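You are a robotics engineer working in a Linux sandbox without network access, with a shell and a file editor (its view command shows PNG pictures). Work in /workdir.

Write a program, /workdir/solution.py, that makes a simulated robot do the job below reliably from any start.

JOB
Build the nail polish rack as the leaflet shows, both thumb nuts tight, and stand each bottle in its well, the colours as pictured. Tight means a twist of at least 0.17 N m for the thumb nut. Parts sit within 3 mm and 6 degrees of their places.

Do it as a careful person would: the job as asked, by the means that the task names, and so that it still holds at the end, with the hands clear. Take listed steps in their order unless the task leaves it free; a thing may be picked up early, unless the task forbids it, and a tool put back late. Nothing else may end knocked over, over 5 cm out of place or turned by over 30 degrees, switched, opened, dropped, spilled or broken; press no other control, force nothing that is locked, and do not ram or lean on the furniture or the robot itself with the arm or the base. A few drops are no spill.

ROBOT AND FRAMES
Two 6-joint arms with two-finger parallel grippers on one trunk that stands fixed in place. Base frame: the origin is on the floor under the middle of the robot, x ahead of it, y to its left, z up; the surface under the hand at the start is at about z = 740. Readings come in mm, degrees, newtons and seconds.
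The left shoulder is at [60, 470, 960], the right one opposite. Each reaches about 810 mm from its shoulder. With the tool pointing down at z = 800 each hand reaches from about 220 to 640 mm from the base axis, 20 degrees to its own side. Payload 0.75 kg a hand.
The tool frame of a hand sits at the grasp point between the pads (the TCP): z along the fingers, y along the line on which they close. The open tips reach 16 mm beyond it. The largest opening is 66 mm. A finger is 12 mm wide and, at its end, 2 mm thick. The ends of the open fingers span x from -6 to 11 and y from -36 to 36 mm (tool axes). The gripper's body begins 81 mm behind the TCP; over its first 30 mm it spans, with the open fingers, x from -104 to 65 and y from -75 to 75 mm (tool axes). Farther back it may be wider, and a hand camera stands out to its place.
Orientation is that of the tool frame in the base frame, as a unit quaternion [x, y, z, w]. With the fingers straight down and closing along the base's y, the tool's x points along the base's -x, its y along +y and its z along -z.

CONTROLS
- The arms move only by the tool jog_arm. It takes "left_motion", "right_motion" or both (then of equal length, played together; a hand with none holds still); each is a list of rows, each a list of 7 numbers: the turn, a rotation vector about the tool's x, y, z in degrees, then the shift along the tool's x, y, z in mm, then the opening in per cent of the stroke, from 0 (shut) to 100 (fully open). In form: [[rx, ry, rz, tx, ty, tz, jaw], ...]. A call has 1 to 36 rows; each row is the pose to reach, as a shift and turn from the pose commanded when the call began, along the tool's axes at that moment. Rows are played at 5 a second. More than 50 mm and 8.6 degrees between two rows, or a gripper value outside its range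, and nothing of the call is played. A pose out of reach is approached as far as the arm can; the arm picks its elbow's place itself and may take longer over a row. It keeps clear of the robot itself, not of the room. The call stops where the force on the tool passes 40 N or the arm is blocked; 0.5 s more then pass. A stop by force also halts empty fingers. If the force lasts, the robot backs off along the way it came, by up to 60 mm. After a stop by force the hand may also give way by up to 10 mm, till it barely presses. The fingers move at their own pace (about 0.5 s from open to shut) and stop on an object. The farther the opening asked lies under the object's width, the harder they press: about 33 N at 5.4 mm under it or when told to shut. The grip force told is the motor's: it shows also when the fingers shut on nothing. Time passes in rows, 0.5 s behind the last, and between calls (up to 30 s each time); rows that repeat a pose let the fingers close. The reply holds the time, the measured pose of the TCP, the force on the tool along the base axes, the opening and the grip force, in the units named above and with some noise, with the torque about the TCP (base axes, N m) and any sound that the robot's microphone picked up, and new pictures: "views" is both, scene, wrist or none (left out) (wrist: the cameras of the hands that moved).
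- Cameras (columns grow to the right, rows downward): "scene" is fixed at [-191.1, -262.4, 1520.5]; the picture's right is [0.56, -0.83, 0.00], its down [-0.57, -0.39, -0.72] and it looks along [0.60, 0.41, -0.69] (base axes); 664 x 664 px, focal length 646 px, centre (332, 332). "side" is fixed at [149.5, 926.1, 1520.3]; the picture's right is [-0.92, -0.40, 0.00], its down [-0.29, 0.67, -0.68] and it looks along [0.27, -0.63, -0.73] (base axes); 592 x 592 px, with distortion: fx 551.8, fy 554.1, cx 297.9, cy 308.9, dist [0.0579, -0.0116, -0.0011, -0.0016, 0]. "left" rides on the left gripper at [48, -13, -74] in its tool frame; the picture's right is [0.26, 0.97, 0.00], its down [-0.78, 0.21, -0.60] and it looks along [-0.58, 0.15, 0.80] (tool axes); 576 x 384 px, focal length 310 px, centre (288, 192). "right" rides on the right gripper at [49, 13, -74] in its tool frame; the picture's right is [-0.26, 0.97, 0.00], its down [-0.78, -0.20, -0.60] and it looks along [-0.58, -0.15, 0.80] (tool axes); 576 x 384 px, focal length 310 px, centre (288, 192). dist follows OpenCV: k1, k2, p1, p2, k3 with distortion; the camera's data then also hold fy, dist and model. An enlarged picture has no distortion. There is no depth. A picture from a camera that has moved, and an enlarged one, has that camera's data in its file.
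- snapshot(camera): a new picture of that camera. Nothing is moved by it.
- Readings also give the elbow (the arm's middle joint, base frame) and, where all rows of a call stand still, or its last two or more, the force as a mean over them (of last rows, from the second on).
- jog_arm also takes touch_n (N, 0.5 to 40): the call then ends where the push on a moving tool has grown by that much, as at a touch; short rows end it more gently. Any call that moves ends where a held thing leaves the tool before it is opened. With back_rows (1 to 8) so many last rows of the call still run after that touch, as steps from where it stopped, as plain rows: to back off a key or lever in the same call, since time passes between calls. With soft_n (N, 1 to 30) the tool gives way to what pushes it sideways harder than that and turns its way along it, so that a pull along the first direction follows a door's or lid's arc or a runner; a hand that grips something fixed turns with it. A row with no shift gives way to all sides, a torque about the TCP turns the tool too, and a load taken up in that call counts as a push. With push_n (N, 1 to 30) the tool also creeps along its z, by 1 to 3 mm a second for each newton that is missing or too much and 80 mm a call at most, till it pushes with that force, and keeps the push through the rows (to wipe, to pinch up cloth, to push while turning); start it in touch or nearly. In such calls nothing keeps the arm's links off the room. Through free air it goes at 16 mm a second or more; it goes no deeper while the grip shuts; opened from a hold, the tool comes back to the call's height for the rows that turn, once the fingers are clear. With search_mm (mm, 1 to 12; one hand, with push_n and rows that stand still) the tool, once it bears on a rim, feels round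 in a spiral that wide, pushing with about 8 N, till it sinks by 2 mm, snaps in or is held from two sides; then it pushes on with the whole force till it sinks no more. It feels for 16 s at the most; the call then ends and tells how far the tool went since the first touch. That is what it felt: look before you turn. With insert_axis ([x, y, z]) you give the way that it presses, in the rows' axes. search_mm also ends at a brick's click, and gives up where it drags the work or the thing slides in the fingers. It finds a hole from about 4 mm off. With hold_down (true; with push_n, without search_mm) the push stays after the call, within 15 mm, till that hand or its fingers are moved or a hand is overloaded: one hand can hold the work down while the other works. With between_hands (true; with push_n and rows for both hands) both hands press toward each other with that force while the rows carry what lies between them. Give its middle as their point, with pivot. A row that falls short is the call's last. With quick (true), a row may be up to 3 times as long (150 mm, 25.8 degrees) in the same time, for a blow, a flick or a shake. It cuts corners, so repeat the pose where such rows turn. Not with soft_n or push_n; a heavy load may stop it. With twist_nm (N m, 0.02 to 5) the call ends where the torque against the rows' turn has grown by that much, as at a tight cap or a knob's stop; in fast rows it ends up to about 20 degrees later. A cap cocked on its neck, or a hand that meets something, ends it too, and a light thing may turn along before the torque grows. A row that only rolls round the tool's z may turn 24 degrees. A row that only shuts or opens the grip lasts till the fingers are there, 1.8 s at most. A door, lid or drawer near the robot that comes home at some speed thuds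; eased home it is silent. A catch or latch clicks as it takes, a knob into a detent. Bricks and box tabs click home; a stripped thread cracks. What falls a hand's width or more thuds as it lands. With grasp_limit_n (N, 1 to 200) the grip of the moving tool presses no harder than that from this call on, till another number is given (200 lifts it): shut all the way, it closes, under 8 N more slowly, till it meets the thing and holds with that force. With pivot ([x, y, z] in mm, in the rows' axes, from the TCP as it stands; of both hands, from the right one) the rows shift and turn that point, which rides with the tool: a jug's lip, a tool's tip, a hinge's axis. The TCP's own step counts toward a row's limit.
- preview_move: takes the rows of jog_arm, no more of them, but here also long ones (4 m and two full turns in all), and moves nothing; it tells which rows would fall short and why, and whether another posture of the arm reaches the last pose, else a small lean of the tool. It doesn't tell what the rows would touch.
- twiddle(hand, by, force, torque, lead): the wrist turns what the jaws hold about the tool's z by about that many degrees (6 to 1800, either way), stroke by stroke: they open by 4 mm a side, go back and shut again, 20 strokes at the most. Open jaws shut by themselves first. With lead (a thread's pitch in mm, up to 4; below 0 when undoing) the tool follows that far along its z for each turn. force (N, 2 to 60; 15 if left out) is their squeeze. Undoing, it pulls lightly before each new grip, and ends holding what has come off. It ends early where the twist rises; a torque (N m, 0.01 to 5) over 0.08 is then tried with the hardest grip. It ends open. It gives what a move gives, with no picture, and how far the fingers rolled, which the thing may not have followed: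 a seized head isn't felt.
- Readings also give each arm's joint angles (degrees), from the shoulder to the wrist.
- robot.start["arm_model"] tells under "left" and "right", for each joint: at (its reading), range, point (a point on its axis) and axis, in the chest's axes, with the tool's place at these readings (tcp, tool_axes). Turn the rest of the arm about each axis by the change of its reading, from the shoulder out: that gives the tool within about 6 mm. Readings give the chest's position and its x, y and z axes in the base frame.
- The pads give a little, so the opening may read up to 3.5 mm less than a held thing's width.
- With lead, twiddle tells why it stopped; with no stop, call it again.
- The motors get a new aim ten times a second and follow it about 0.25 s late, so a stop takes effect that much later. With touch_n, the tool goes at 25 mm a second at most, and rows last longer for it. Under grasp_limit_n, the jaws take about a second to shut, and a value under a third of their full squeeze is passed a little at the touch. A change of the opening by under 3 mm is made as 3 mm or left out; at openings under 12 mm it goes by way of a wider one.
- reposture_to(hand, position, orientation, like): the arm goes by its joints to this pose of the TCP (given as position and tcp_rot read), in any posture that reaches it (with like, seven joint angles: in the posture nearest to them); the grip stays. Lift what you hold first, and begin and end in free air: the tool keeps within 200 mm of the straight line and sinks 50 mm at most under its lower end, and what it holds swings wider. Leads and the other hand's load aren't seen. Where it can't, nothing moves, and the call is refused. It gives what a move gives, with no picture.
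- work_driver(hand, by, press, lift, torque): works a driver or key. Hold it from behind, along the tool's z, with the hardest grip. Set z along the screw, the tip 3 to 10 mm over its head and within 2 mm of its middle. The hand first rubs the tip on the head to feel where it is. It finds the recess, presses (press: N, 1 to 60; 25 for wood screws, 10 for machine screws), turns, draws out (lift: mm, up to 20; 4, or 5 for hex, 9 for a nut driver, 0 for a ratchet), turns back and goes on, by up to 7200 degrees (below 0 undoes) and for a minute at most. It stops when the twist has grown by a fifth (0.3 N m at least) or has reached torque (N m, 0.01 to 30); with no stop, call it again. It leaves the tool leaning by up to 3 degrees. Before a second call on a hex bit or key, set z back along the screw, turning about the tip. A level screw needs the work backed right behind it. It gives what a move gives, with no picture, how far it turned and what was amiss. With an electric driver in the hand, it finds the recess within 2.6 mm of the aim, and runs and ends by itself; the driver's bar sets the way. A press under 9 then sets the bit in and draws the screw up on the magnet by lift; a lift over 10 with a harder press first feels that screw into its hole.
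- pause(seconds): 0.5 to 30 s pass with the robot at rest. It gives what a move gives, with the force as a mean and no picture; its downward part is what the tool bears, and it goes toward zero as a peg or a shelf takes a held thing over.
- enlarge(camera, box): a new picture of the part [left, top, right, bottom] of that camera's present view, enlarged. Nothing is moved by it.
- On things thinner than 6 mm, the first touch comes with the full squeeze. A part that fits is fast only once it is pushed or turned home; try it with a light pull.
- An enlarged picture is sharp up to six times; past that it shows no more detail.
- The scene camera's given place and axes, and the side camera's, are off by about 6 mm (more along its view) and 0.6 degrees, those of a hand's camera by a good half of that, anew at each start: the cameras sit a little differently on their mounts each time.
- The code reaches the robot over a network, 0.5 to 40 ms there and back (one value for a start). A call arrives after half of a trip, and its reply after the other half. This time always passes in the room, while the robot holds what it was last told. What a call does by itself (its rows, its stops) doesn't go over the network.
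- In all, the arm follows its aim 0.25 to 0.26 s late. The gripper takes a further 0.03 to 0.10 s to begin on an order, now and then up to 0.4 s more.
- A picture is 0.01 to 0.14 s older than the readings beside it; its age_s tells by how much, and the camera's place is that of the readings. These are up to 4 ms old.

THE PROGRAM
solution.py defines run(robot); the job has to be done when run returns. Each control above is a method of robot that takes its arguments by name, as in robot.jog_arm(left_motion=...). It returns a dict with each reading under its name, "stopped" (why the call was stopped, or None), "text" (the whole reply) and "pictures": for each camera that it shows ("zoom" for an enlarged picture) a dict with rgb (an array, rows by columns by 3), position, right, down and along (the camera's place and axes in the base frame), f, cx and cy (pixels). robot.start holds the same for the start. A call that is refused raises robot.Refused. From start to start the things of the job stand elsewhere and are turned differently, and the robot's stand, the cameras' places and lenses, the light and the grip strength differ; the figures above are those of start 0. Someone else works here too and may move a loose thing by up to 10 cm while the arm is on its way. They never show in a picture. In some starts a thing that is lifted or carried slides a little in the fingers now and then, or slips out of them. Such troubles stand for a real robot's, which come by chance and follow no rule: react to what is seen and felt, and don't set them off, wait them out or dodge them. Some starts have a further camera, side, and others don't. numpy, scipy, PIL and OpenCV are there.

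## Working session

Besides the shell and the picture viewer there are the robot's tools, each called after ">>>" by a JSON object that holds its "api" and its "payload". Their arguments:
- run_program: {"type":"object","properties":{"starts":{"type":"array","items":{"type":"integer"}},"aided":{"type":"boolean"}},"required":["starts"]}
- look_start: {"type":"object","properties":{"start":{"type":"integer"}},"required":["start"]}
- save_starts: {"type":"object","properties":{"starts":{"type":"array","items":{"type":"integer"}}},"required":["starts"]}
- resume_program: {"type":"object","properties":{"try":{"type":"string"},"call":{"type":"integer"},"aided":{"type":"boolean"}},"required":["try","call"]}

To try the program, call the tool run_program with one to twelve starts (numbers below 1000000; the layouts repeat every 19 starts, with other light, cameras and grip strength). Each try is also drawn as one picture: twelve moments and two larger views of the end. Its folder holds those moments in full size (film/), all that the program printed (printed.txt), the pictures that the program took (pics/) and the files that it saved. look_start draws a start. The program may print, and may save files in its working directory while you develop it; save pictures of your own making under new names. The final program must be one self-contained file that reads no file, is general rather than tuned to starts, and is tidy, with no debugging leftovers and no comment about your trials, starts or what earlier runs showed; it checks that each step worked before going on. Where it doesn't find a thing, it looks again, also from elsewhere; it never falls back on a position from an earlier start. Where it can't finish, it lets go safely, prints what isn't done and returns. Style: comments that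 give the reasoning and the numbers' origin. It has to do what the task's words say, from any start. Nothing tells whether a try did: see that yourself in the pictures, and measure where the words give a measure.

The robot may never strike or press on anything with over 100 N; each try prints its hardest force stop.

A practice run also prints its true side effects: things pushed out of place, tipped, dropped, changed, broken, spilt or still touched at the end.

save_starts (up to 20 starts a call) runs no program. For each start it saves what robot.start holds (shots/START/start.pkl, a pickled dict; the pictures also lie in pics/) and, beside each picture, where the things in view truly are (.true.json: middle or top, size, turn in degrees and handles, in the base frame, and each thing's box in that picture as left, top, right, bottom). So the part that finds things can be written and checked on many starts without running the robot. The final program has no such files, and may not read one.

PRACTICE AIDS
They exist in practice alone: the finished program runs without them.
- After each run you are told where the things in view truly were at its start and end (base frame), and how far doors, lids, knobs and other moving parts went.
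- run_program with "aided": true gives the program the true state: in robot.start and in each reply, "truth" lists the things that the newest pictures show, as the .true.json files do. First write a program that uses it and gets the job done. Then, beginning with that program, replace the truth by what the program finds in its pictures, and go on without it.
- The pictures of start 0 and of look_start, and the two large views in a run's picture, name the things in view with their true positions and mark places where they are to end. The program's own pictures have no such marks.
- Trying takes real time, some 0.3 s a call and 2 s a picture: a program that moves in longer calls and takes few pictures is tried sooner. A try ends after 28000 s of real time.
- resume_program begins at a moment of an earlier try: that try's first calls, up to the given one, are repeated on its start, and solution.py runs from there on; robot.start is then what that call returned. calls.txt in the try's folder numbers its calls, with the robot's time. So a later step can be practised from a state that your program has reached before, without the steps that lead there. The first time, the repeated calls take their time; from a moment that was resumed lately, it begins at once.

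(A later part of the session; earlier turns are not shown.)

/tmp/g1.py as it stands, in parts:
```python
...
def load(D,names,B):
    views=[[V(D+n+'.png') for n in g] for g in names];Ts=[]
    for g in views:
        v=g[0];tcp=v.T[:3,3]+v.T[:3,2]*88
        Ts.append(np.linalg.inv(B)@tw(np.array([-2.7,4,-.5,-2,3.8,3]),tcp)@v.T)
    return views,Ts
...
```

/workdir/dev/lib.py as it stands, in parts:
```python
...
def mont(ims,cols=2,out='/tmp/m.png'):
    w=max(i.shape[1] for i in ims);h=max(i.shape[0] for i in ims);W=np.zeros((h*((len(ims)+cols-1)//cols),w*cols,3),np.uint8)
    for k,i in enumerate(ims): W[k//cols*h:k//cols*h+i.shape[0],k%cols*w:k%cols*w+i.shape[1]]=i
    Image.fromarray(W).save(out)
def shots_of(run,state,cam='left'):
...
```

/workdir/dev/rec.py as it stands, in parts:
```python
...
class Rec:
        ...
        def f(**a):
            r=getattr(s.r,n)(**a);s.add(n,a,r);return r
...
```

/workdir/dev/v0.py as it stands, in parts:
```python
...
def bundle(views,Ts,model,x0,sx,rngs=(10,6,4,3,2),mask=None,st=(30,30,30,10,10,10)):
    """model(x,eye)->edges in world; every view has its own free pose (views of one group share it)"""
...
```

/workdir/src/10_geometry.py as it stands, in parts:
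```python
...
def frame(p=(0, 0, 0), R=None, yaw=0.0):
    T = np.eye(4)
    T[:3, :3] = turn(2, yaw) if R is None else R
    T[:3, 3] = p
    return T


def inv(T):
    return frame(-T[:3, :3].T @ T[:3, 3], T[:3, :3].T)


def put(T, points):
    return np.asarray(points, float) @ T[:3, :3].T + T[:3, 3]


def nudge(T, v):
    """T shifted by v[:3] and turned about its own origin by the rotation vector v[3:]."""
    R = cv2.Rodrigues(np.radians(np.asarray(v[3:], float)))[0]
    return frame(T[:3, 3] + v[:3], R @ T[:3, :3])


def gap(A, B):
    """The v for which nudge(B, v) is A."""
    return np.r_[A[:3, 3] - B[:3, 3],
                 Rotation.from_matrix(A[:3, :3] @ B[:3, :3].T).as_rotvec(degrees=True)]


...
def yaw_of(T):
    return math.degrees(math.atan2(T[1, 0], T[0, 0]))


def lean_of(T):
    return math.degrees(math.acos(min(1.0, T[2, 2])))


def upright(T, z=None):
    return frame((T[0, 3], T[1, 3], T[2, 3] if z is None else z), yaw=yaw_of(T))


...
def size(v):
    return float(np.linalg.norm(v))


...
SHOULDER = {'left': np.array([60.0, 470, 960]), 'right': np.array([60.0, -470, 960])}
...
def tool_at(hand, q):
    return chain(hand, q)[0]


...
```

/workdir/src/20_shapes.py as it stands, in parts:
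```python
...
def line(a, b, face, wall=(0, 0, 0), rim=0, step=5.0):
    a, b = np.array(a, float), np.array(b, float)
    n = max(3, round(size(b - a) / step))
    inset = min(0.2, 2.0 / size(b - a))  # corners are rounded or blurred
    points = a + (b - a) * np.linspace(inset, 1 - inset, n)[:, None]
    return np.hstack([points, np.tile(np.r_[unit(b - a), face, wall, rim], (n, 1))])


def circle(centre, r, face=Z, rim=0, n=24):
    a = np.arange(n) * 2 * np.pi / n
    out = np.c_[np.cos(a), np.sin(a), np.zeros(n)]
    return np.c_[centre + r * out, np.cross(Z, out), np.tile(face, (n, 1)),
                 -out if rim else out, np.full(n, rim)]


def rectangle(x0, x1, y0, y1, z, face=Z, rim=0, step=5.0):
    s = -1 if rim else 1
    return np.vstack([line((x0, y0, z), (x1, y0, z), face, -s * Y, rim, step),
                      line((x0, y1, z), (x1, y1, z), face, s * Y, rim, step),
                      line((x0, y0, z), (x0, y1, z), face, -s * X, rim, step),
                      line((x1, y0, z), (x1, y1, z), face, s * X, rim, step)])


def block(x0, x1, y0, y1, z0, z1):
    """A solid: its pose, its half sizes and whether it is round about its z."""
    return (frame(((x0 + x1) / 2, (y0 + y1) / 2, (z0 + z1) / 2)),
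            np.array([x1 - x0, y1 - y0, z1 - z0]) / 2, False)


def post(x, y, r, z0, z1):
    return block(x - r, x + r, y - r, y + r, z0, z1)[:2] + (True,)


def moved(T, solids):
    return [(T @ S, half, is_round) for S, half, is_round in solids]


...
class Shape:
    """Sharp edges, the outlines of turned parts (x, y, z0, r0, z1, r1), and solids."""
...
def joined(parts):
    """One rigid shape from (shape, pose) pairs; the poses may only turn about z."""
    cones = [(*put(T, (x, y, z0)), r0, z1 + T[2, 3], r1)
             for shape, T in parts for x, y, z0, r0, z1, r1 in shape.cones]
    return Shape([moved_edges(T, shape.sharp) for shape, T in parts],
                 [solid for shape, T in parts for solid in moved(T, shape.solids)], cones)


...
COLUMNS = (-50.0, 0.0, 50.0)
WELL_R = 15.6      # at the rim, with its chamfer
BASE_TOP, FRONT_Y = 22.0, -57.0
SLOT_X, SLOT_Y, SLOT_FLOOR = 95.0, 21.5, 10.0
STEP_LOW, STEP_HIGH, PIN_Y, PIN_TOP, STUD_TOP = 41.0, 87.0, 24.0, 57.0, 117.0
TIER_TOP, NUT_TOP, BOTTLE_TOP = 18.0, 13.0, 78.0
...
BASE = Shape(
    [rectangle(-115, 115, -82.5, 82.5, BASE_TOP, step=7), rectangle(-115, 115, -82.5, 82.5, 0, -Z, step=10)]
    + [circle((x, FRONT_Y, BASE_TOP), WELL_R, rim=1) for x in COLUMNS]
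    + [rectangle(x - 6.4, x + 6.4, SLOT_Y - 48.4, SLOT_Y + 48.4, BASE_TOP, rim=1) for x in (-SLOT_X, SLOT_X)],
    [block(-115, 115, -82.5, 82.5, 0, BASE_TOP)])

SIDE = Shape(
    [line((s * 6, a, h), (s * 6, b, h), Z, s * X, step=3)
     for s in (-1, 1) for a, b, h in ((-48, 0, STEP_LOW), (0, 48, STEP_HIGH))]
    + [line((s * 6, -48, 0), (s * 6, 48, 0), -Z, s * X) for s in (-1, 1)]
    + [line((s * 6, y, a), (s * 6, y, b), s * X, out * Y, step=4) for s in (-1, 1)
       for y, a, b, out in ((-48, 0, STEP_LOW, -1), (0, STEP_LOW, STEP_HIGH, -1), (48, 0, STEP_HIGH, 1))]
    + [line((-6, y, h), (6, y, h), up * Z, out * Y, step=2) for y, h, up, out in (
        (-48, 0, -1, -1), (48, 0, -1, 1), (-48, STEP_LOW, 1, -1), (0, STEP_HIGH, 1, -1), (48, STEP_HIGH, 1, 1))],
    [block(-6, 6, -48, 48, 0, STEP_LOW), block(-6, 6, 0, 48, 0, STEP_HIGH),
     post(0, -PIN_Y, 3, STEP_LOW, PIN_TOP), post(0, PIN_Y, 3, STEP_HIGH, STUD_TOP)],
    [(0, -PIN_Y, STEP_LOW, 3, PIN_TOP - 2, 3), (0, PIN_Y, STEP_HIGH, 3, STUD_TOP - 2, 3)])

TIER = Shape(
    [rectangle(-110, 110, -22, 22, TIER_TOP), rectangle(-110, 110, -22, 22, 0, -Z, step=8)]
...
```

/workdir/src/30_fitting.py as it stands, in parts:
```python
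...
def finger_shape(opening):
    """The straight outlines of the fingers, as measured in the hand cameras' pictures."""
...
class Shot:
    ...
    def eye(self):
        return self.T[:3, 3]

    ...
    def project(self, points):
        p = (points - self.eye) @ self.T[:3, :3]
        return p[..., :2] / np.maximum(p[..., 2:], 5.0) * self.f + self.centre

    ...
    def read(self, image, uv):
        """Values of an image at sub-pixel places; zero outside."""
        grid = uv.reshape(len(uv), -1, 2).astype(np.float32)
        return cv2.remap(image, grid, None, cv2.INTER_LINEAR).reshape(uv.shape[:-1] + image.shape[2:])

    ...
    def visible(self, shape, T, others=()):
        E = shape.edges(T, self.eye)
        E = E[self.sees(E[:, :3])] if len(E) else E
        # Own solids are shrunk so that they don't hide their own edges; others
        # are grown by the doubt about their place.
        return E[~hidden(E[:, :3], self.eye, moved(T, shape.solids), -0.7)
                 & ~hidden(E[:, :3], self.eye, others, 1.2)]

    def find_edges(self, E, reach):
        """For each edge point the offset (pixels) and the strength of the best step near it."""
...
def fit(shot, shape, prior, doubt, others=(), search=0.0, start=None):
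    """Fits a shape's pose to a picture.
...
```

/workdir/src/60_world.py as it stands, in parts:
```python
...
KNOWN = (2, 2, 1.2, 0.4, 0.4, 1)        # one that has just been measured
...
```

View /tmp/m.png

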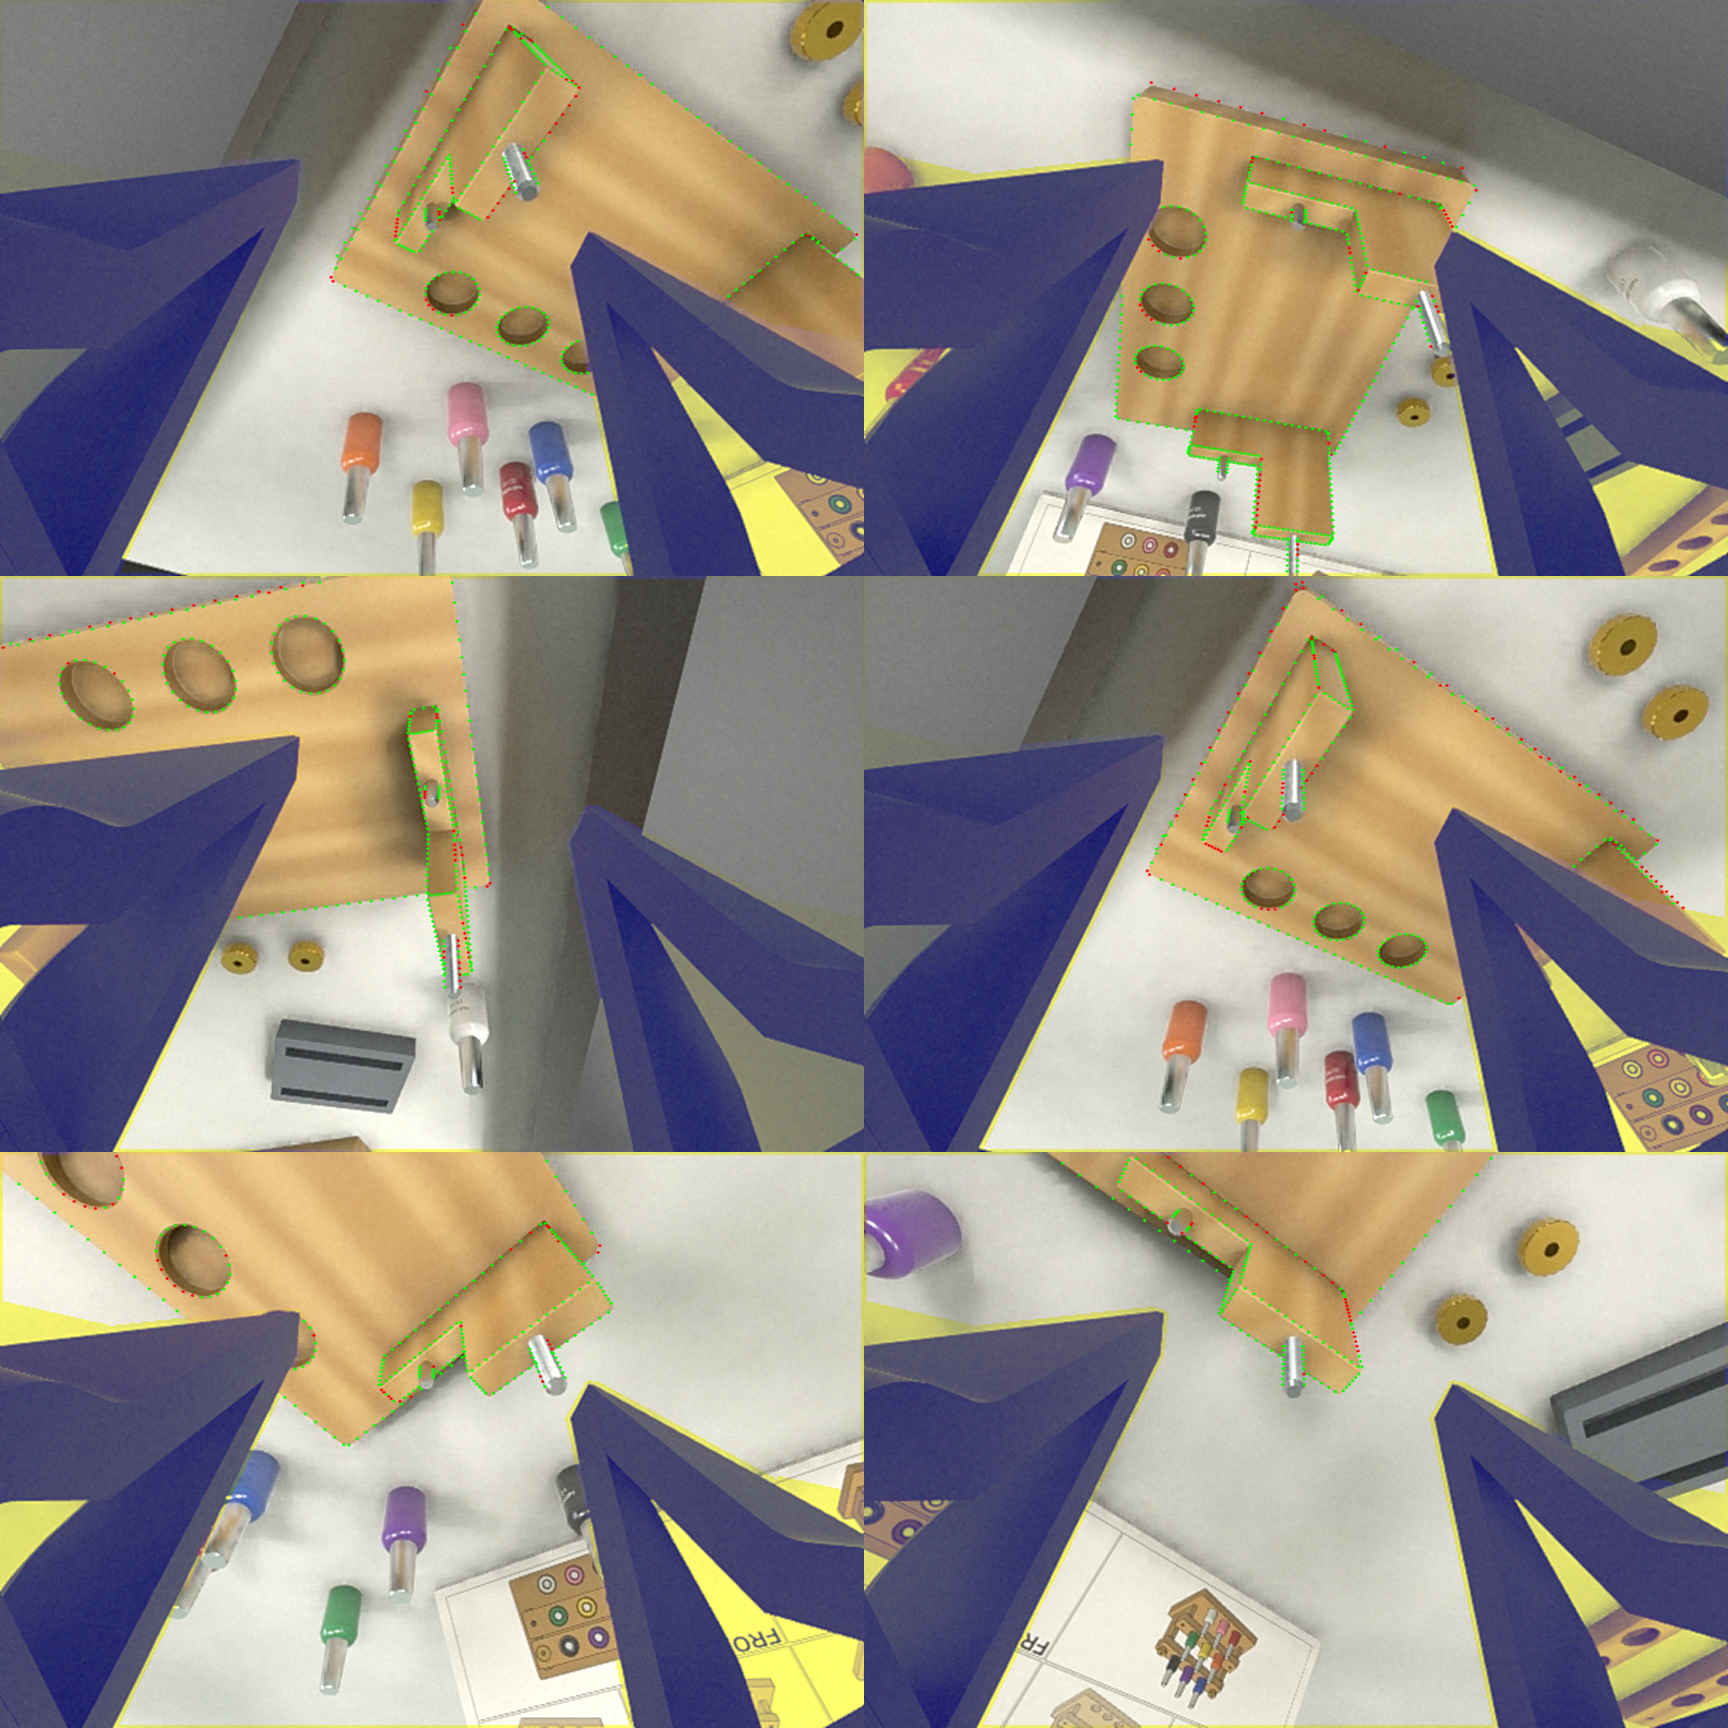

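```bash
cd /workdir; cat > /tmp/a.py <<'E'
exec(open('/workdir/dev/lib.py').read())
S,th=shots_of('013_start0','013_start0/s.pkl')
B=[t['T'] for t in th if t['shape']==0][0];seats=sorted([t['seat'] for t in th if t['seat'] is not None],key=lambda s:s[0,3])
R=joined([(BASE,np.eye(4))]+[(SIDE,s) for s in seats]);ims=[]
def crop(s,p,pts,r=22,z=9):
    c=np.round(s.project(p[None])[0]).astype(int);im=np.pad(s.rgb,((60,60),(60,60),(0,0)))[c[1]-r+60:c[1]+r+60,c[0]-r+60:c[0]+r+60]
    im=cv2.resize(((im/255.)**.8*255).astype(np.uint8),None,fx=z,fy=z,interpolation=cv2.INTER_CUBIC)
    for q in s.project(pts): cv2.circle(im,tuple(int(a) for a in np.round(((q-c+r+.5)*z-.5)*8)),8,(255,0,0),-1,cv2.LINE_AA,3)
    return im
for i in(0,1,2,3,8,9,10,12):
    s=S[i];f=fit(s,R,B,KNOWN,(),search=4);st=f.T@seats[i>=8];g=fit(s,SIDE,st,(1,1,1,.3,.3,.3),moved(f.T,BASE.solids));T=g.T
    for y,a,b in((-24,41,57),(24,87,117)):
        ims.append(crop(s,put(T,(0,y,(a+b)/2)),put(T,np.vstack([circle((0,y,h),3,n=12)[:,:3] for h in(a,b)])),r=22 if y<0 else 33,z=9 if y<0 else 6))
mont(ims,4)
E
python3 /tmp/a.py
```

```text
(no output)
```

View /tmp/m.png

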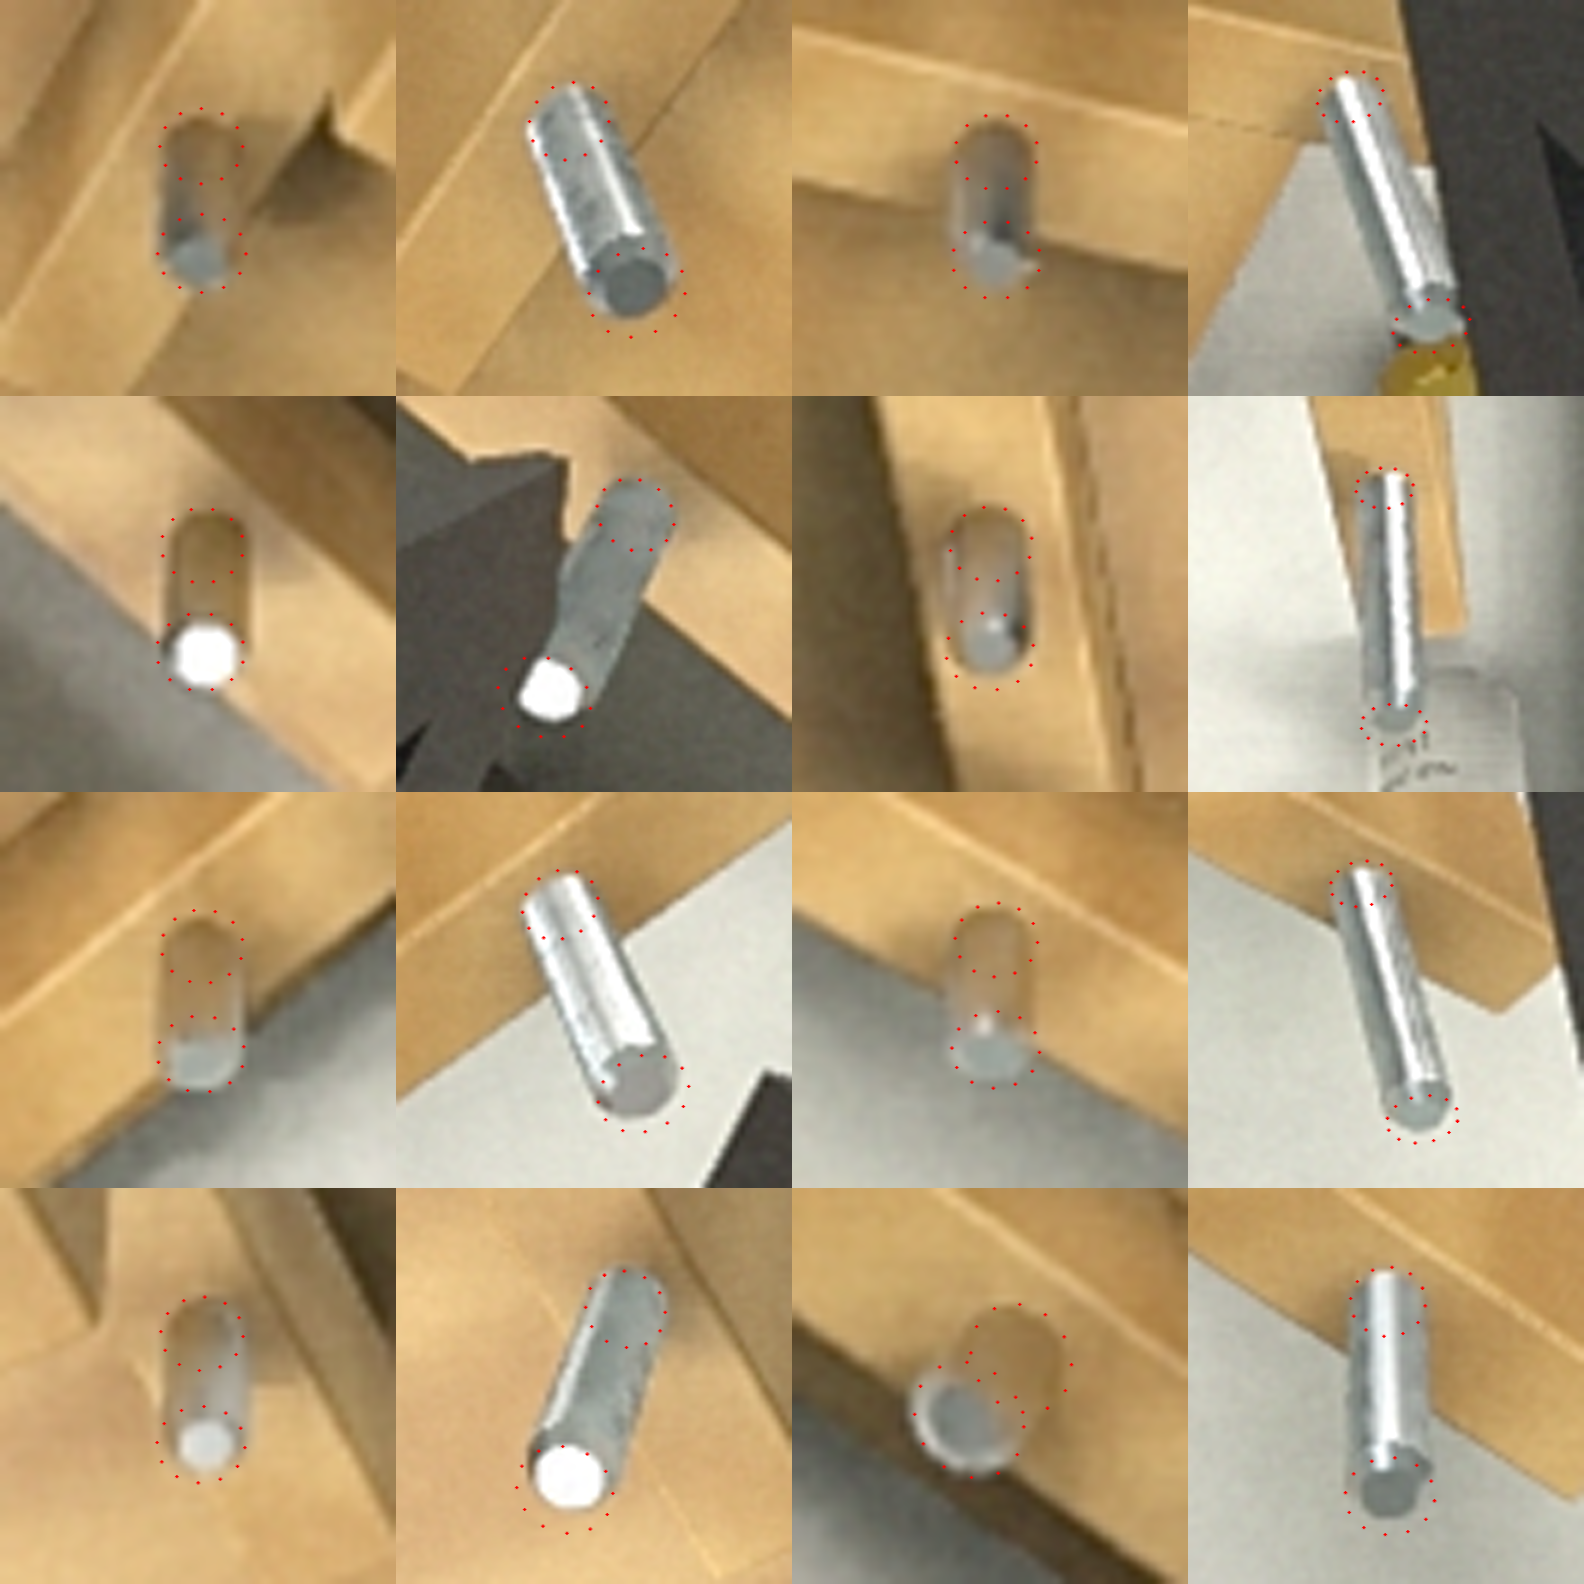

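```bash
cd /workdir; cat > /tmp/a.py <<'E'
exec(open('/workdir/dev/lib.py').read())
S,th=shots_of('013_start0','013_start0/s.pkl')
B=[t['T'] for t in th if t['shape']==0][0];seats=sorted([t['seat'] for t in th if t['seat'] is not None],key=lambda s:s[0,3])
print(B[:3,3],yaw_of(B),lean_of(B))
R=joined([(BASE,np.eye(4))]+[(SIDE,s) for s in seats])
arm=S[0].arm;print(arm.offsets)
st=pickle.load(open('/workdir/runs/011_start0/s.pkl','rb'))[1][0];print(gap(st['mount'],st['given_mount']))
obs=[]
for s in S:
    f=fit(s,R,B,(5,5,5,2,2,2),(),search=4);f=fit(s,R,B,(5,5,5,2,2,2),(),start=f.T)
    Rr=np.kron(np.eye(2),s.T[:3,:3]);cov=np.linalg.inv(f.info)
    obs.append((s.joints,inv(s.T)@f.T,f.info,s,f));print(round(f.share,2),f.count,gap(f.T,B),np.sqrt(np.diag(cov)))
def solve(extra):
  def res(x,show=False):
    out=[x[:6]/3,x[6:12]/[3,3,3,.35,.35,.35],x[18:]/1.]
    L=nudge(B,np.r_[x[12:14],x[15]*(extra>0),x[16:18]*(extra>0),x[14]])
    for q,seen,info,s,f in obs:
        qq=q+x[:6]
        if extra>1:
            out_=size(tool_at('left',qq)[:2,3]-SHOULDER['left'][:2]);qq=qq+np.r_[0,x[18]*(out_-500)/100,x[19]*(out_-500)/100,0,0,0]
        cam=tool_at('left',qq)@nudge(st['mount'],x[6:12]);g=gap(cam@seen,L)
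        W=np.linalg.inv(np.linalg.cholesky(np.linalg.inv(info)+np.diag([.15]*3+[.05]*3)**2));out.append(W@g)
        if show: print(g,np.round(size(W@g),1))
    out[1]=(x[6:12]+gap(st['mount'],st['given_mount']))/[3,3,3,.35,.35,.35]
    return np.concatenate(out)
  r=least_squares(res,np.r_[arm.offsets,np.zeros(14)]);print(extra,r.cost,r.x);res(r.x,True)
solve(0);solve(1)
E
python3 /tmp/a.py
```

```text
[339.31  16.44 740.23] 6.544866312052057 0.7494277280202425
[ 0.   -0.3   0.16  1.82  0.56 -1.08]
[ 1.42 -2.85 -4.56  0.06  0.19  0.18]
0.88 318 [ 0.12 -0.38 -0.31 -0.31 -0.23 -0.21] [0.13 0.09 0.21 0.08 0.07 0.05]
0.87 420 [ 0.38 -0.16 -0.36 -0.49 -0.41 -0.28] [0.2  0.11 0.21 0.09 0.08 0.05]
0.8 211 [-0.42  0.47  0.09 -0.2  -0.81  0.11] [0.13 0.15 0.25 0.11 0.14 0.09]
0.86 291 [-0.24  0.14 -0.96 -0.95 -0.2  -0.16] [0.13 0.12 0.23 0.16 0.11 0.08]
0.79 332 [ 0.25 -0.42 -0.59 -0.3  -0.2  -0.13] [0.12 0.12 0.23 0.09 0.07 0.05]
0.89 375 [ 0.81 -0.18  0.12 -0.6  -0.44 -0.24] [0.14 0.1  0.15 0.07 0.06 0.04]
0.8 226 [-0.24  0.21 -0.52 -0.14 -0.85  0.01] [0.14 0.17 0.28 0.13 0.13 0.09]
0.89 132 [ 0.62 -0.21  0.38 -0.98 -0.43 -0.13] [0.14 0.4  0.48 0.19 0.1  0.18]
0.86 216 [ 0.48 -1.07  0.75 -0.56 -0.1  -0.51] [0.13 0.13 0.22 0.11 0.14 0.09]
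0.87 198 [ 0.39 -1.79  1.57 -1.3   0.15 -0.05] [0.19 0.28 0.4  0.21 0.18 0.18]
0.77 264 [ 0.54 -1.68 -0.12 -0.08 -0.93 -0.24] [0.12 0.13 0.26 0.09 0.08 0.07]
0.83 205 [ 0.5  -1.76  0.83 -0.1   0.21 -0.01] [0.14 0.16 0.27 0.12 0.15 0.11]
0.89 170 [ 0.68 -1.76  2.07 -1.06 -0.01 -0.15] [0.18 0.28 0.44 0.15 0.16 0.17]
0.74 257 [ 0.44 -1.42 -0.51 -0.11 -0.64 -0.28] [0.14 0.16 0.26 0.1  0.09 0.07]
0.78 153 [ 1.51 -1.03  0.03 -0.87 -0.7   0.  ] [0.19 0.26 0.49 0.16 0.11 0.09]
0 119.57433594694689 [  1.31   0.64   0.06   1.98   0.38  -1.78   1.46  -0.22  -7.44  -0.13  -0.29  -0.13 -11.92  -5.93  -2.01 -27.04   8.26  -0.     0.    -0.  ]
[ 0.29 -0.11 -0.1   0.02 -0.07 -0.03] 1.6
[ 0.36  0.06 -0.15  0.23 -0.34 -0.11] 4.6
[-0.09  0.5  -0.38  0.04 -0.22  0.29] 4.6
[-0.24  0.08 -1.37 -0.07  0.21 -0.  ] 5.7
[ 0.17 -0.1  -0.23  0.02 -0.02  0.06] 1.5
[ 0.19  0.03  0.28  0.1  -0.31 -0.06] 4.7
[-0.09  0.14 -0.78  0.1  -0.3   0.2 ] 4.6
[-0.05 -0.47 -0.12 -0.13  0.01  0.06] 2.3
[-0.05  0.46  0.3  -0.29  0.17 -0.36] 5.1
[-0.31 -0.24  0.87 -0.62  0.49  0.07] 3.7
[ 0.18 -0.24  0.11 -0.05 -0.3  -0.1 ] 3.7
[-0.37 -0.13  0.52  0.16  0.48  0.15] 3.4
[-0.64 -0.45  1.46 -0.43  0.37  0.  ] 3.9
[-0.04 -0.15 -0.09 -0.07 -0.01 -0.12] 1.7
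[ 0.28 -0.15 -0.13 -0.22  0.01  0.15] 3.1
1 87.56135572112366 [ 0.05 -0.27  0.11  1.71  0.74 -1.55  1.58 -0.31  5.29 -0.15 -0.33 -0.13  0.1   0.17 -0.61 -4.68 -0.29 -0.58 -0.   -0.  ]
[ 0.12 -0.18  0.08 -0.1   0.06 -0.03] 2.0
[ 0.17 -0.1   0.38  0.15 -0.2  -0.09] 4.0
[-0.27  0.47 -0.3  -0.05 -0.07  0.3 ] 4.0
[-0.48  0.01 -0.71 -0.12  0.37  0.04] 4.6
[ 0.01 -0.1  -0.24 -0.08  0.09  0.05] 1.6
[ 0.08  0.01  0.33  0.05 -0.19 -0.06] 3.4
[-0.21 -0.01 -0.88  0.   -0.13  0.2 ] 3.9
[-0.2  -0.47 -0.11 -0.16  0.17  0.05] 2.5
[-0.08  0.48  0.13 -0.24  0.17 -0.31] 4.4
[-0.34 -0.48  1.15 -0.55  0.5   0.17] 3.8
[ 0.18 -0.32 -0.07  0.03 -0.26 -0.02] 3.5
[-0.32 -0.1   0.09  0.23  0.48  0.19] 3.1
[-0.59 -0.35  1.11 -0.3   0.37  0.05] 3.2
[-0.03 -0.14 -0.43 -0.    0.03 -0.07] 1.8
[ 0.32 -0.09 -0.36 -0.08  0.06  0.21] 3.4
```

```bash
cd /workdir; cat > dev/bundle.py <<'E'
exec(open('/workdir/dev/lib.py').read())
S,th=shots_of('013_start0','013_start0/s.pkl')
B=upright([t['T'] for t in th if t['shape']==0][0],740)
st=pickle.load(open('/workdir/runs/011_start0/s.pkl','rb'))[1][0]
P0=dict(bx=115,by=82.5,top=22,bot=0,fy=-57,wr=15.6,col=50,lo=41,hi=87,t=6,l0=48,l1=48,sy=0,x0=-95,y0=21.5,a0=0,x1=95,y1=21.5,a1=0,pr=3,py=24,f=310,cx=0,cy=0,k1=0)
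def build(p):
    g=type('G',(),p)
    base=[rectangle(-g.bx,g.bx,-g.by,g.by,g.top,step=7.1),rectangle(-g.bx,g.bx,-g.by,g.by,g.bot,-Z,step=10.3)]+[circle((x,g.fy,g.top),g.wr,rim=1) for x in(-g.col,0,g.col)]
    side=([line((s*g.t,a,h),(s*g.t,b,h),Z,s*X,step=3) for s in(-1,1) for a,b,h in((-g.l0,g.sy,g.lo),(g.sy,g.l1,g.hi))]
      +[line((s*g.t,y,a),(s*g.t,y,b),s*X,out*Y,step=4.1) for s in(-1,1) for y,a,b,out in((-g.l0,0,g.lo,-1),(g.sy,g.lo,g.hi,-1),(g.l1,0,g.hi,1))]
      +[line((-g.t,y,h),(g.t,y,h),Z,out*Y,step=2) for y,h,out in((-g.l0,g.lo,-1),(g.sy,g.hi,-1),(g.l1,g.hi,1))])
    sd=Shape(side,SIDE.solids)
    return joined([(Shape(base,BASE.solids),np.eye(4)),(sd,frame((g.x0,g.y0,10),yaw=g.a0)),(sd,frame((g.x1,g.y1,10),yaw=g.a1))])
def run(free,rigid):
  p=dict(P0);poses=[]
  for s in S: poses.append(fit(s,build(p),B,(5,5,5,2,2,2),(),search=4).T)
  for it in range(4):
    sh=build(p);D={}
    for k in free:
        q=dict(p);q[k]+=.01;D[k]=(build(q).sharp[:,:3]-sh.sharp[:,:3])/.01
    H=np.eye(len(free))*1e-2;bb=np.zeros(len(free));n_=0;ss=0
    for i,s in enumerate(S):
        s.f=p['f'];s.centre=np.array([287.5+p['cx'],191.5+p['cy']])
        T=poses[i]=fit(s,sh,B,(5,5,5,2,2,2),(),start=poses[i]).T
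        E=s.visible(sh,T);loc=put(inv(T),E[:,:3]);idx=[np.abs(sh.sharp[:,:3]-l).sum(1).argmin() for l in loc]
        uv,n,o,strength=s.find_edges(E,2);w=np.clip(strength/8,0,1)/(1+(o/.5)**2)
        pc=(E[:,:3]-s.eye)@s.T[:3,:3];g=s.f/pc[:,2:]*np.c_[n,-(n*pc[:,:2]).sum(1)/pc[:,2]]@s.T[:3,:3].T
        J=np.c_[g,np.radians(np.cross(E[:,:3]-T[:3,3],g))]
        K=np.array([((uv-s.centre)*n).sum(1)/s.f if k=='f' else n[:,0] if k=='cx' else n[:,1] if k=='cy' else ((uv-s.centre)*n).sum(1)*((uv-s.centre)**2).sum(1)/s.f**2 if k=='k1' else (g*(D[k][idx]@T[:3,:3].T)).sum(1) for k in free]).T
        A=J.T@(J*w[:,None]);C=K.T@(J*w[:,None]);H+=K.T@(K*w[:,None])-C@np.linalg.solve(A,C.T);bb+=K.T@(w*o)-C@np.linalg.solve(A,J.T@(w*o));n_+=w.sum();ss+=(w*o*o).sum()
    d=np.linalg.solve(H,bb)
    for k,v in zip(free,d): p[k]=p[k]+v if k!='k1' else 0
    print(round(n_),round((ss/n_)**.5,3),d[-1])
  sd=np.sqrt(np.diag(np.linalg.inv(H)))*.4
  print(' '.join(f'{k}={p[k]:.2f}±{e:.2f}' for k,e in zip(free,sd)))
  return p,poses
fr='bx by bot fy wr lo hi t l0 l1 sy x0 y0 a0 x1 y1 a1'.split()
run(fr+['f','cx','cy','k1'],0);p,poses=run(fr,0)
for T in poses: print(gap(T,B))
pickle.dump((p,poses),open('/tmp/bundle.pkl','wb'))
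E
python3 dev/bundle.py
```

```text
2174 0.385 -0.0006399989226674883
2481 0.319 -0.00029734508856403563
2558 0.304 -0.0002806239304697475
2571 0.301 -0.00019811315437050006
bx=114.91±0.07 by=82.56±0.05 bot=3.84±0.26 fy=-56.34±0.05 wr=15.27±0.02 lo=42.38±0.07 hi=88.35±0.10 t=5.85±0.01 l0=47.89±1.79 l1=47.58±1.79 sy=-0.06±1.79 x0=-94.77±0.06 y0=21.30±1.79 a0=-0.17±0.03 x1=94.98±0.07 y1=21.33±1.79 a1=-0.04±0.04 f=310.43±0.50 cx=-0.01±0.16 cy=-0.70±0.44 k1=0.00±0.00
2152 0.387 0.06734654978740397
2435 0.323 -0.010055641445585541
2508 0.311 -0.03929394723158453
2525 0.307 -0.03452208886734153
bx=114.91±0.06 by=82.54±0.05 bot=3.84±0.25 fy=-56.36±0.04 wr=15.27±0.02 lo=42.43±0.07 hi=88.40±0.08 t=5.86±0.01 l0=47.91±1.79 l1=47.63±1.79 sy=-0.00±1.79 x0=-94.77±0.06 y0=21.30±1.79 a0=-0.17±0.03 x1=94.92±0.07 y1=21.42±1.79 a1=-0.02±0.04
[ 0.19 -0.67 -0.5  -0.17 -0.03 -0.29]
[ 0.43 -0.23 -1.12 -0.16 -0.01 -0.29]
[-0.4  -0.01 -0.17 -0.06 -0.37 -0.06]
[-0.13  0.07 -0.7  -0.19  0.03 -0.2 ]
[ 0.33 -0.65 -0.63 -0.09 -0.   -0.19]
[ 0.7  -0.2  -0.66 -0.22 -0.01 -0.23]
[-0.35  0.01 -0.29 -0.01 -0.42 -0.13]
[ 1.06 -0.69  2.15 -0.36 -0.59 -0.25]
[ 0.85 -1.34  0.16 -0.12 -0.03 -0.31]
[ 0.92 -1.11  0.01 -0.31  0.05 -0.32]
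[ 0.57 -2.65 -2.56 -1.87 -0.89  0.03]
[ 1.02 -1.7   0.17 -0.02  0.11 -0.16]
[ 1.54 -0.68 -0.03 -0.36 -0.28 -0.62]
[ 0.46 -1.91 -1.11 -0.08 -0.23 -0.28]
[ 1.37 -0.92  0.13 -0.35  0.06 -0.09]
```

```bash
cd /workdir; python3 - <<'E'
import re
s=open('src/20_shapes.py').read()
s=s.replace("WELL_R = 15.6      # at the rim, with its chamfer","WELL_R = 15.25")
s=s.replace("BASE_TOP, FRONT_Y = 22.0, -57.0","BASE_FEET, BASE_TOP, FRONT_Y = 4.0, 22.0, -56.4")
s=s.replace("STEP_LOW, STEP_HIGH, PIN_Y, PIN_TOP, STUD_TOP = 41.0, 87.0, 24.0, 57.0, 117.0","STEP_LOW, STEP_HIGH, PIN_Y, PIN_TOP, STUD_TOP = 42.2, 88.2, 24.0, 58.0, 117.0")
s=s.replace("rectangle(-115, 115, -82.5, 82.5, 0, -Z, step=10)]","rectangle(-115, 115, -82.5, 82.5, BASE_FEET, -Z, step=10)]")
s=s.replace("[block(-115, 115, -82.5, 82.5, 0, BASE_TOP)]","[block(-115, 115, -82.5, 82.5, BASE_FEET, BASE_TOP)]")
a=s.index("SIDE = Shape(");b=s.index("TIER = Shape(")
s=s[:a]+'''SIDE = Shape(
    [line((s * 5.85, a, h), (s * 5.85, b, h), Z, s * X, step=3)
     for s in (-1, 1) for a, b, h in ((-47.8, 0, STEP_LOW), (0, 47.8, STEP_HIGH))]
    + [line((s * 5.85, y, a), (s * 5.85, y, b), s * X, out * Y, step=4) for s in (-1, 1)
       for y, a, b, out in ((-47.8, 0, STEP_LOW, -1), (0, STEP_LOW, STEP_HIGH, -1), (47.8, 0, STEP_HIGH, 1))]
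    + [line((-5.85, y, h), (5.85, y, h), Z, out * Y, step=2)
       for y, h, out in ((-47.8, STEP_LOW, -1), (0, STEP_HIGH, -1), (47.8, STEP_HIGH, 1))]
    + [line((s * 5.85, -47.8, 0), (s * 5.85, 47.8, 0), -Z, s * X) for s in (-1, 1)],
    [block(-6, 6, -48, 48, 0, STEP_LOW), block(-6, 6, 0, 48, 0, STEP_HIGH),
     post(0, -PIN_Y, 3, STEP_LOW, PIN_TOP), post(0, PIN_Y, 3, STEP_HIGH, STUD_TOP)],
    [(0, -PIN_Y, STEP_LOW, 3, PIN_TOP - 2, 3), (0, PIN_Y, STEP_HIGH, 3, STUD_TOP - 2, 3)])

'''+s[b:]
open('src/20_shapes.py','w').write(s)
E
cat > /tmp/a.py <<'E'
exec(open('/workdir/dev/lib.py').read())
S,th=shots_of('013_start0','013_start0/s.pkl')
B=upright([t['T'] for t in th if t['shape']==0][0],740);seats=sorted([t['seat'] for t in th if t['seat'] is not None],key=lambda s:s[0,3])
R=joined([(BASE,np.eye(4))]+[(SIDE,s) for s in seats])
arm=S[0].arm;print(arm.offsets)
st=pickle.load(open('/workdir/runs/011_start0/s.pkl','rb'))[1][0];print(gap(st['mount'],st['given_mount']))
obs=[];fo=[]
for s in S:
    f=fit(s,R,B,(2,2,2,.5,.5,.5),(),search=4);f=fit(s,R,B,(5,5,5,2,2,2),(),start=f.T)
    obs.append((s.joints,inv(s.T)@f.T,f.info,s,f));print(round(f.share,2),f.count,gap(f.T,B))
s=S[0];s.free[:]=1;g=fit(s,finger_shape(s.opening),s.tool,(3,3,3,.4,.4,.4));print(g.share,gap(inv(s.tool)@g.T,np.eye(4)))
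fm=inv(g.T)@s.T
def solve(extra):
  def res(x,show=False):
    M=nudge(st['mount'],x[6:12]);out=[x[:6]/3,gap(M,st['given_mount'])/[3,3,3,.35,.35,.35],x[18:]/1.,gap(M,fm)[:3]/.3]
    L=nudge(B,np.r_[x[12:14],x[15]*(extra>0),x[16:18]*(extra>0),x[14]])
    for q,seen,info,s,f in obs:
        qq=q+x[:6]
        cam=tool_at('left',qq)@M;g=gap(cam@seen,L)
        W=np.linalg.inv(np.linalg.cholesky(np.linalg.inv(info)+np.diag([.15]*3+[.05]*3)**2));out.append(W@g)
        if show: print(g,np.round(size(W@g),1))
    return np.concatenate(out)
  r=least_squares(res,np.r_[arm.offsets,np.zeros(14)]);print(extra,r.cost,r.x);res(r.x,True)
solve(0);solve(1)
E
python3 /tmp/a.py
```

```text
[ 0.   -0.3   0.16  1.82  0.56 -1.08]
[ 1.42 -2.85 -4.56  0.06  0.19  0.18]
0.93 334 [ 0.09 -0.47 -0.07  0.05  0.06 -0.25]
0.92 445 [ 0.25 -0.35 -0.69 -0.06  0.07 -0.24]
0.88 234 [-0.17 -0.01 -0.02  0.16 -0.22 -0.16]
0.88 297 [-0.1  -0.08 -0.57 -0.12  0.17 -0.18]
0.84 353 [ 0.18 -0.43 -0.18  0.03  0.15 -0.21]
0.94 396 [ 0.57 -0.25 -0.25 -0.11  0.09 -0.22]
0.85 240 [-0.13  0.02 -0.11  0.21 -0.22 -0.25]
0.87 129 [ 0.63 -0.17  0.42 -0.25  0.12 -0.09]
0.93 233 [ 0.6  -1.34  0.31 -0.04  0.14 -0.29]
0.91 209 [ 0.53 -1.53  0.72 -0.3   0.27 -0.16]
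0.83 288 [ 0.68 -1.76  0.05  0.23 -0.3  -0.23]
0.92 227 [ 0.67 -1.79  0.34  0.19  0.35 -0.01]
0.9 172 [ 0.85 -1.49  1.33 -0.25  0.19 -0.21]
0.81 282 [ 0.49 -1.57 -0.41  0.17 -0.08 -0.24]
0.76 146 [ 1.36 -0.81 -0.33 -0.21  0.02 -0.04]
1.0 [0.11 0.01 0.12 0.11 0.07 0.05]
0 47.83567070980156 [-0.42 -0.28  0.15  1.78  0.65 -1.89  0.85 -0.21  0.11 -0.03 -0.18 -0.44  3.56  1.78 -0.17 -6.55  2.33  0.    0.    0.  ]
[-0.02 -0.12  0.16 -0.02 -0.04 -0.04] 1.3
[-0.   -0.14 -0.2   0.09 -0.11 -0.03] 2.3
[-0.12  0.23 -0.15  0.12 -0.09  0.05] 2.4
[-0.3  -0.04 -0.27  0.16  0.14  0.03] 2.7
[-0.14  0.01  0.06 -0.03  0.05 -0.01] 0.9
[-0.14  0.07  0.    0.04 -0.08 -0.02] 1.7
[-0.23  0.1  -0.26  0.17 -0.1  -0.04] 2.8
[-0.12 -0.21  0.35  0.02  0.1   0.11] 1.6
[ 0.1   0.28  0.19 -0.07  0.02 -0.08] 2.2
[-0.04 -0.09  0.61 -0.1   0.14  0.06] 1.9
[ 0.38 -0.21  0.31  0.15 -0.2  -0.01] 3.7
[-0.07 -0.04  0.19  0.17  0.23  0.2 ] 2.1
[-0.23  0.02  0.99 -0.05  0.08  0.  ] 2.6
[ 0.05 -0.1  -0.16  0.08  0.02 -0.03] 1.6
[ 0.37  0.34 -0.44  0.06  0.09  0.18] 3.4
1 37.508811648167026 [-0.1  -0.03  0.07  1.71  0.72 -1.8   0.73 -0.2   0.02 -0.04 -0.14 -0.4   0.95  1.14 -0.46 -1.85  0.31  0.05 -0.   -0.  ]
[ 0.13 -0.13  0.23 -0.04 -0.05 -0.05] 1.8
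[ 0.15 -0.12 -0.11  0.04 -0.11 -0.03] 1.7
[-0.01  0.21 -0.09  0.07 -0.13  0.04] 1.9
[-0.2  -0.   -0.2   0.06  0.13  0.04] 1.8
[-0.01 -0.02  0.07 -0.05  0.05 -0.02] 1.0
[-0.03  0.03 -0.   -0.02 -0.05 -0.03] 1.0
[-0.09  0.06 -0.18  0.12 -0.14 -0.05] 2.1
[-0.01 -0.27  0.39 -0.07  0.11  0.1 ] 1.5
[-0.05  0.23  0.08 -0.11  0.1  -0.07] 2.1
[-0.25 -0.11  0.56 -0.18  0.23  0.08] 1.8
[ 0.17 -0.31  0.09  0.09 -0.16 -0.  ] 3.0
[-0.25 -0.13  0.05  0.12  0.32  0.2 ] 2.5
[-0.43 -0.09  0.93 -0.14  0.19  0.01] 2.4
[-0.12 -0.21 -0.37  0.03  0.07 -0.03] 1.8
[ 0.17  0.21 -0.52 -0.06  0.17  0.19] 3.3
```

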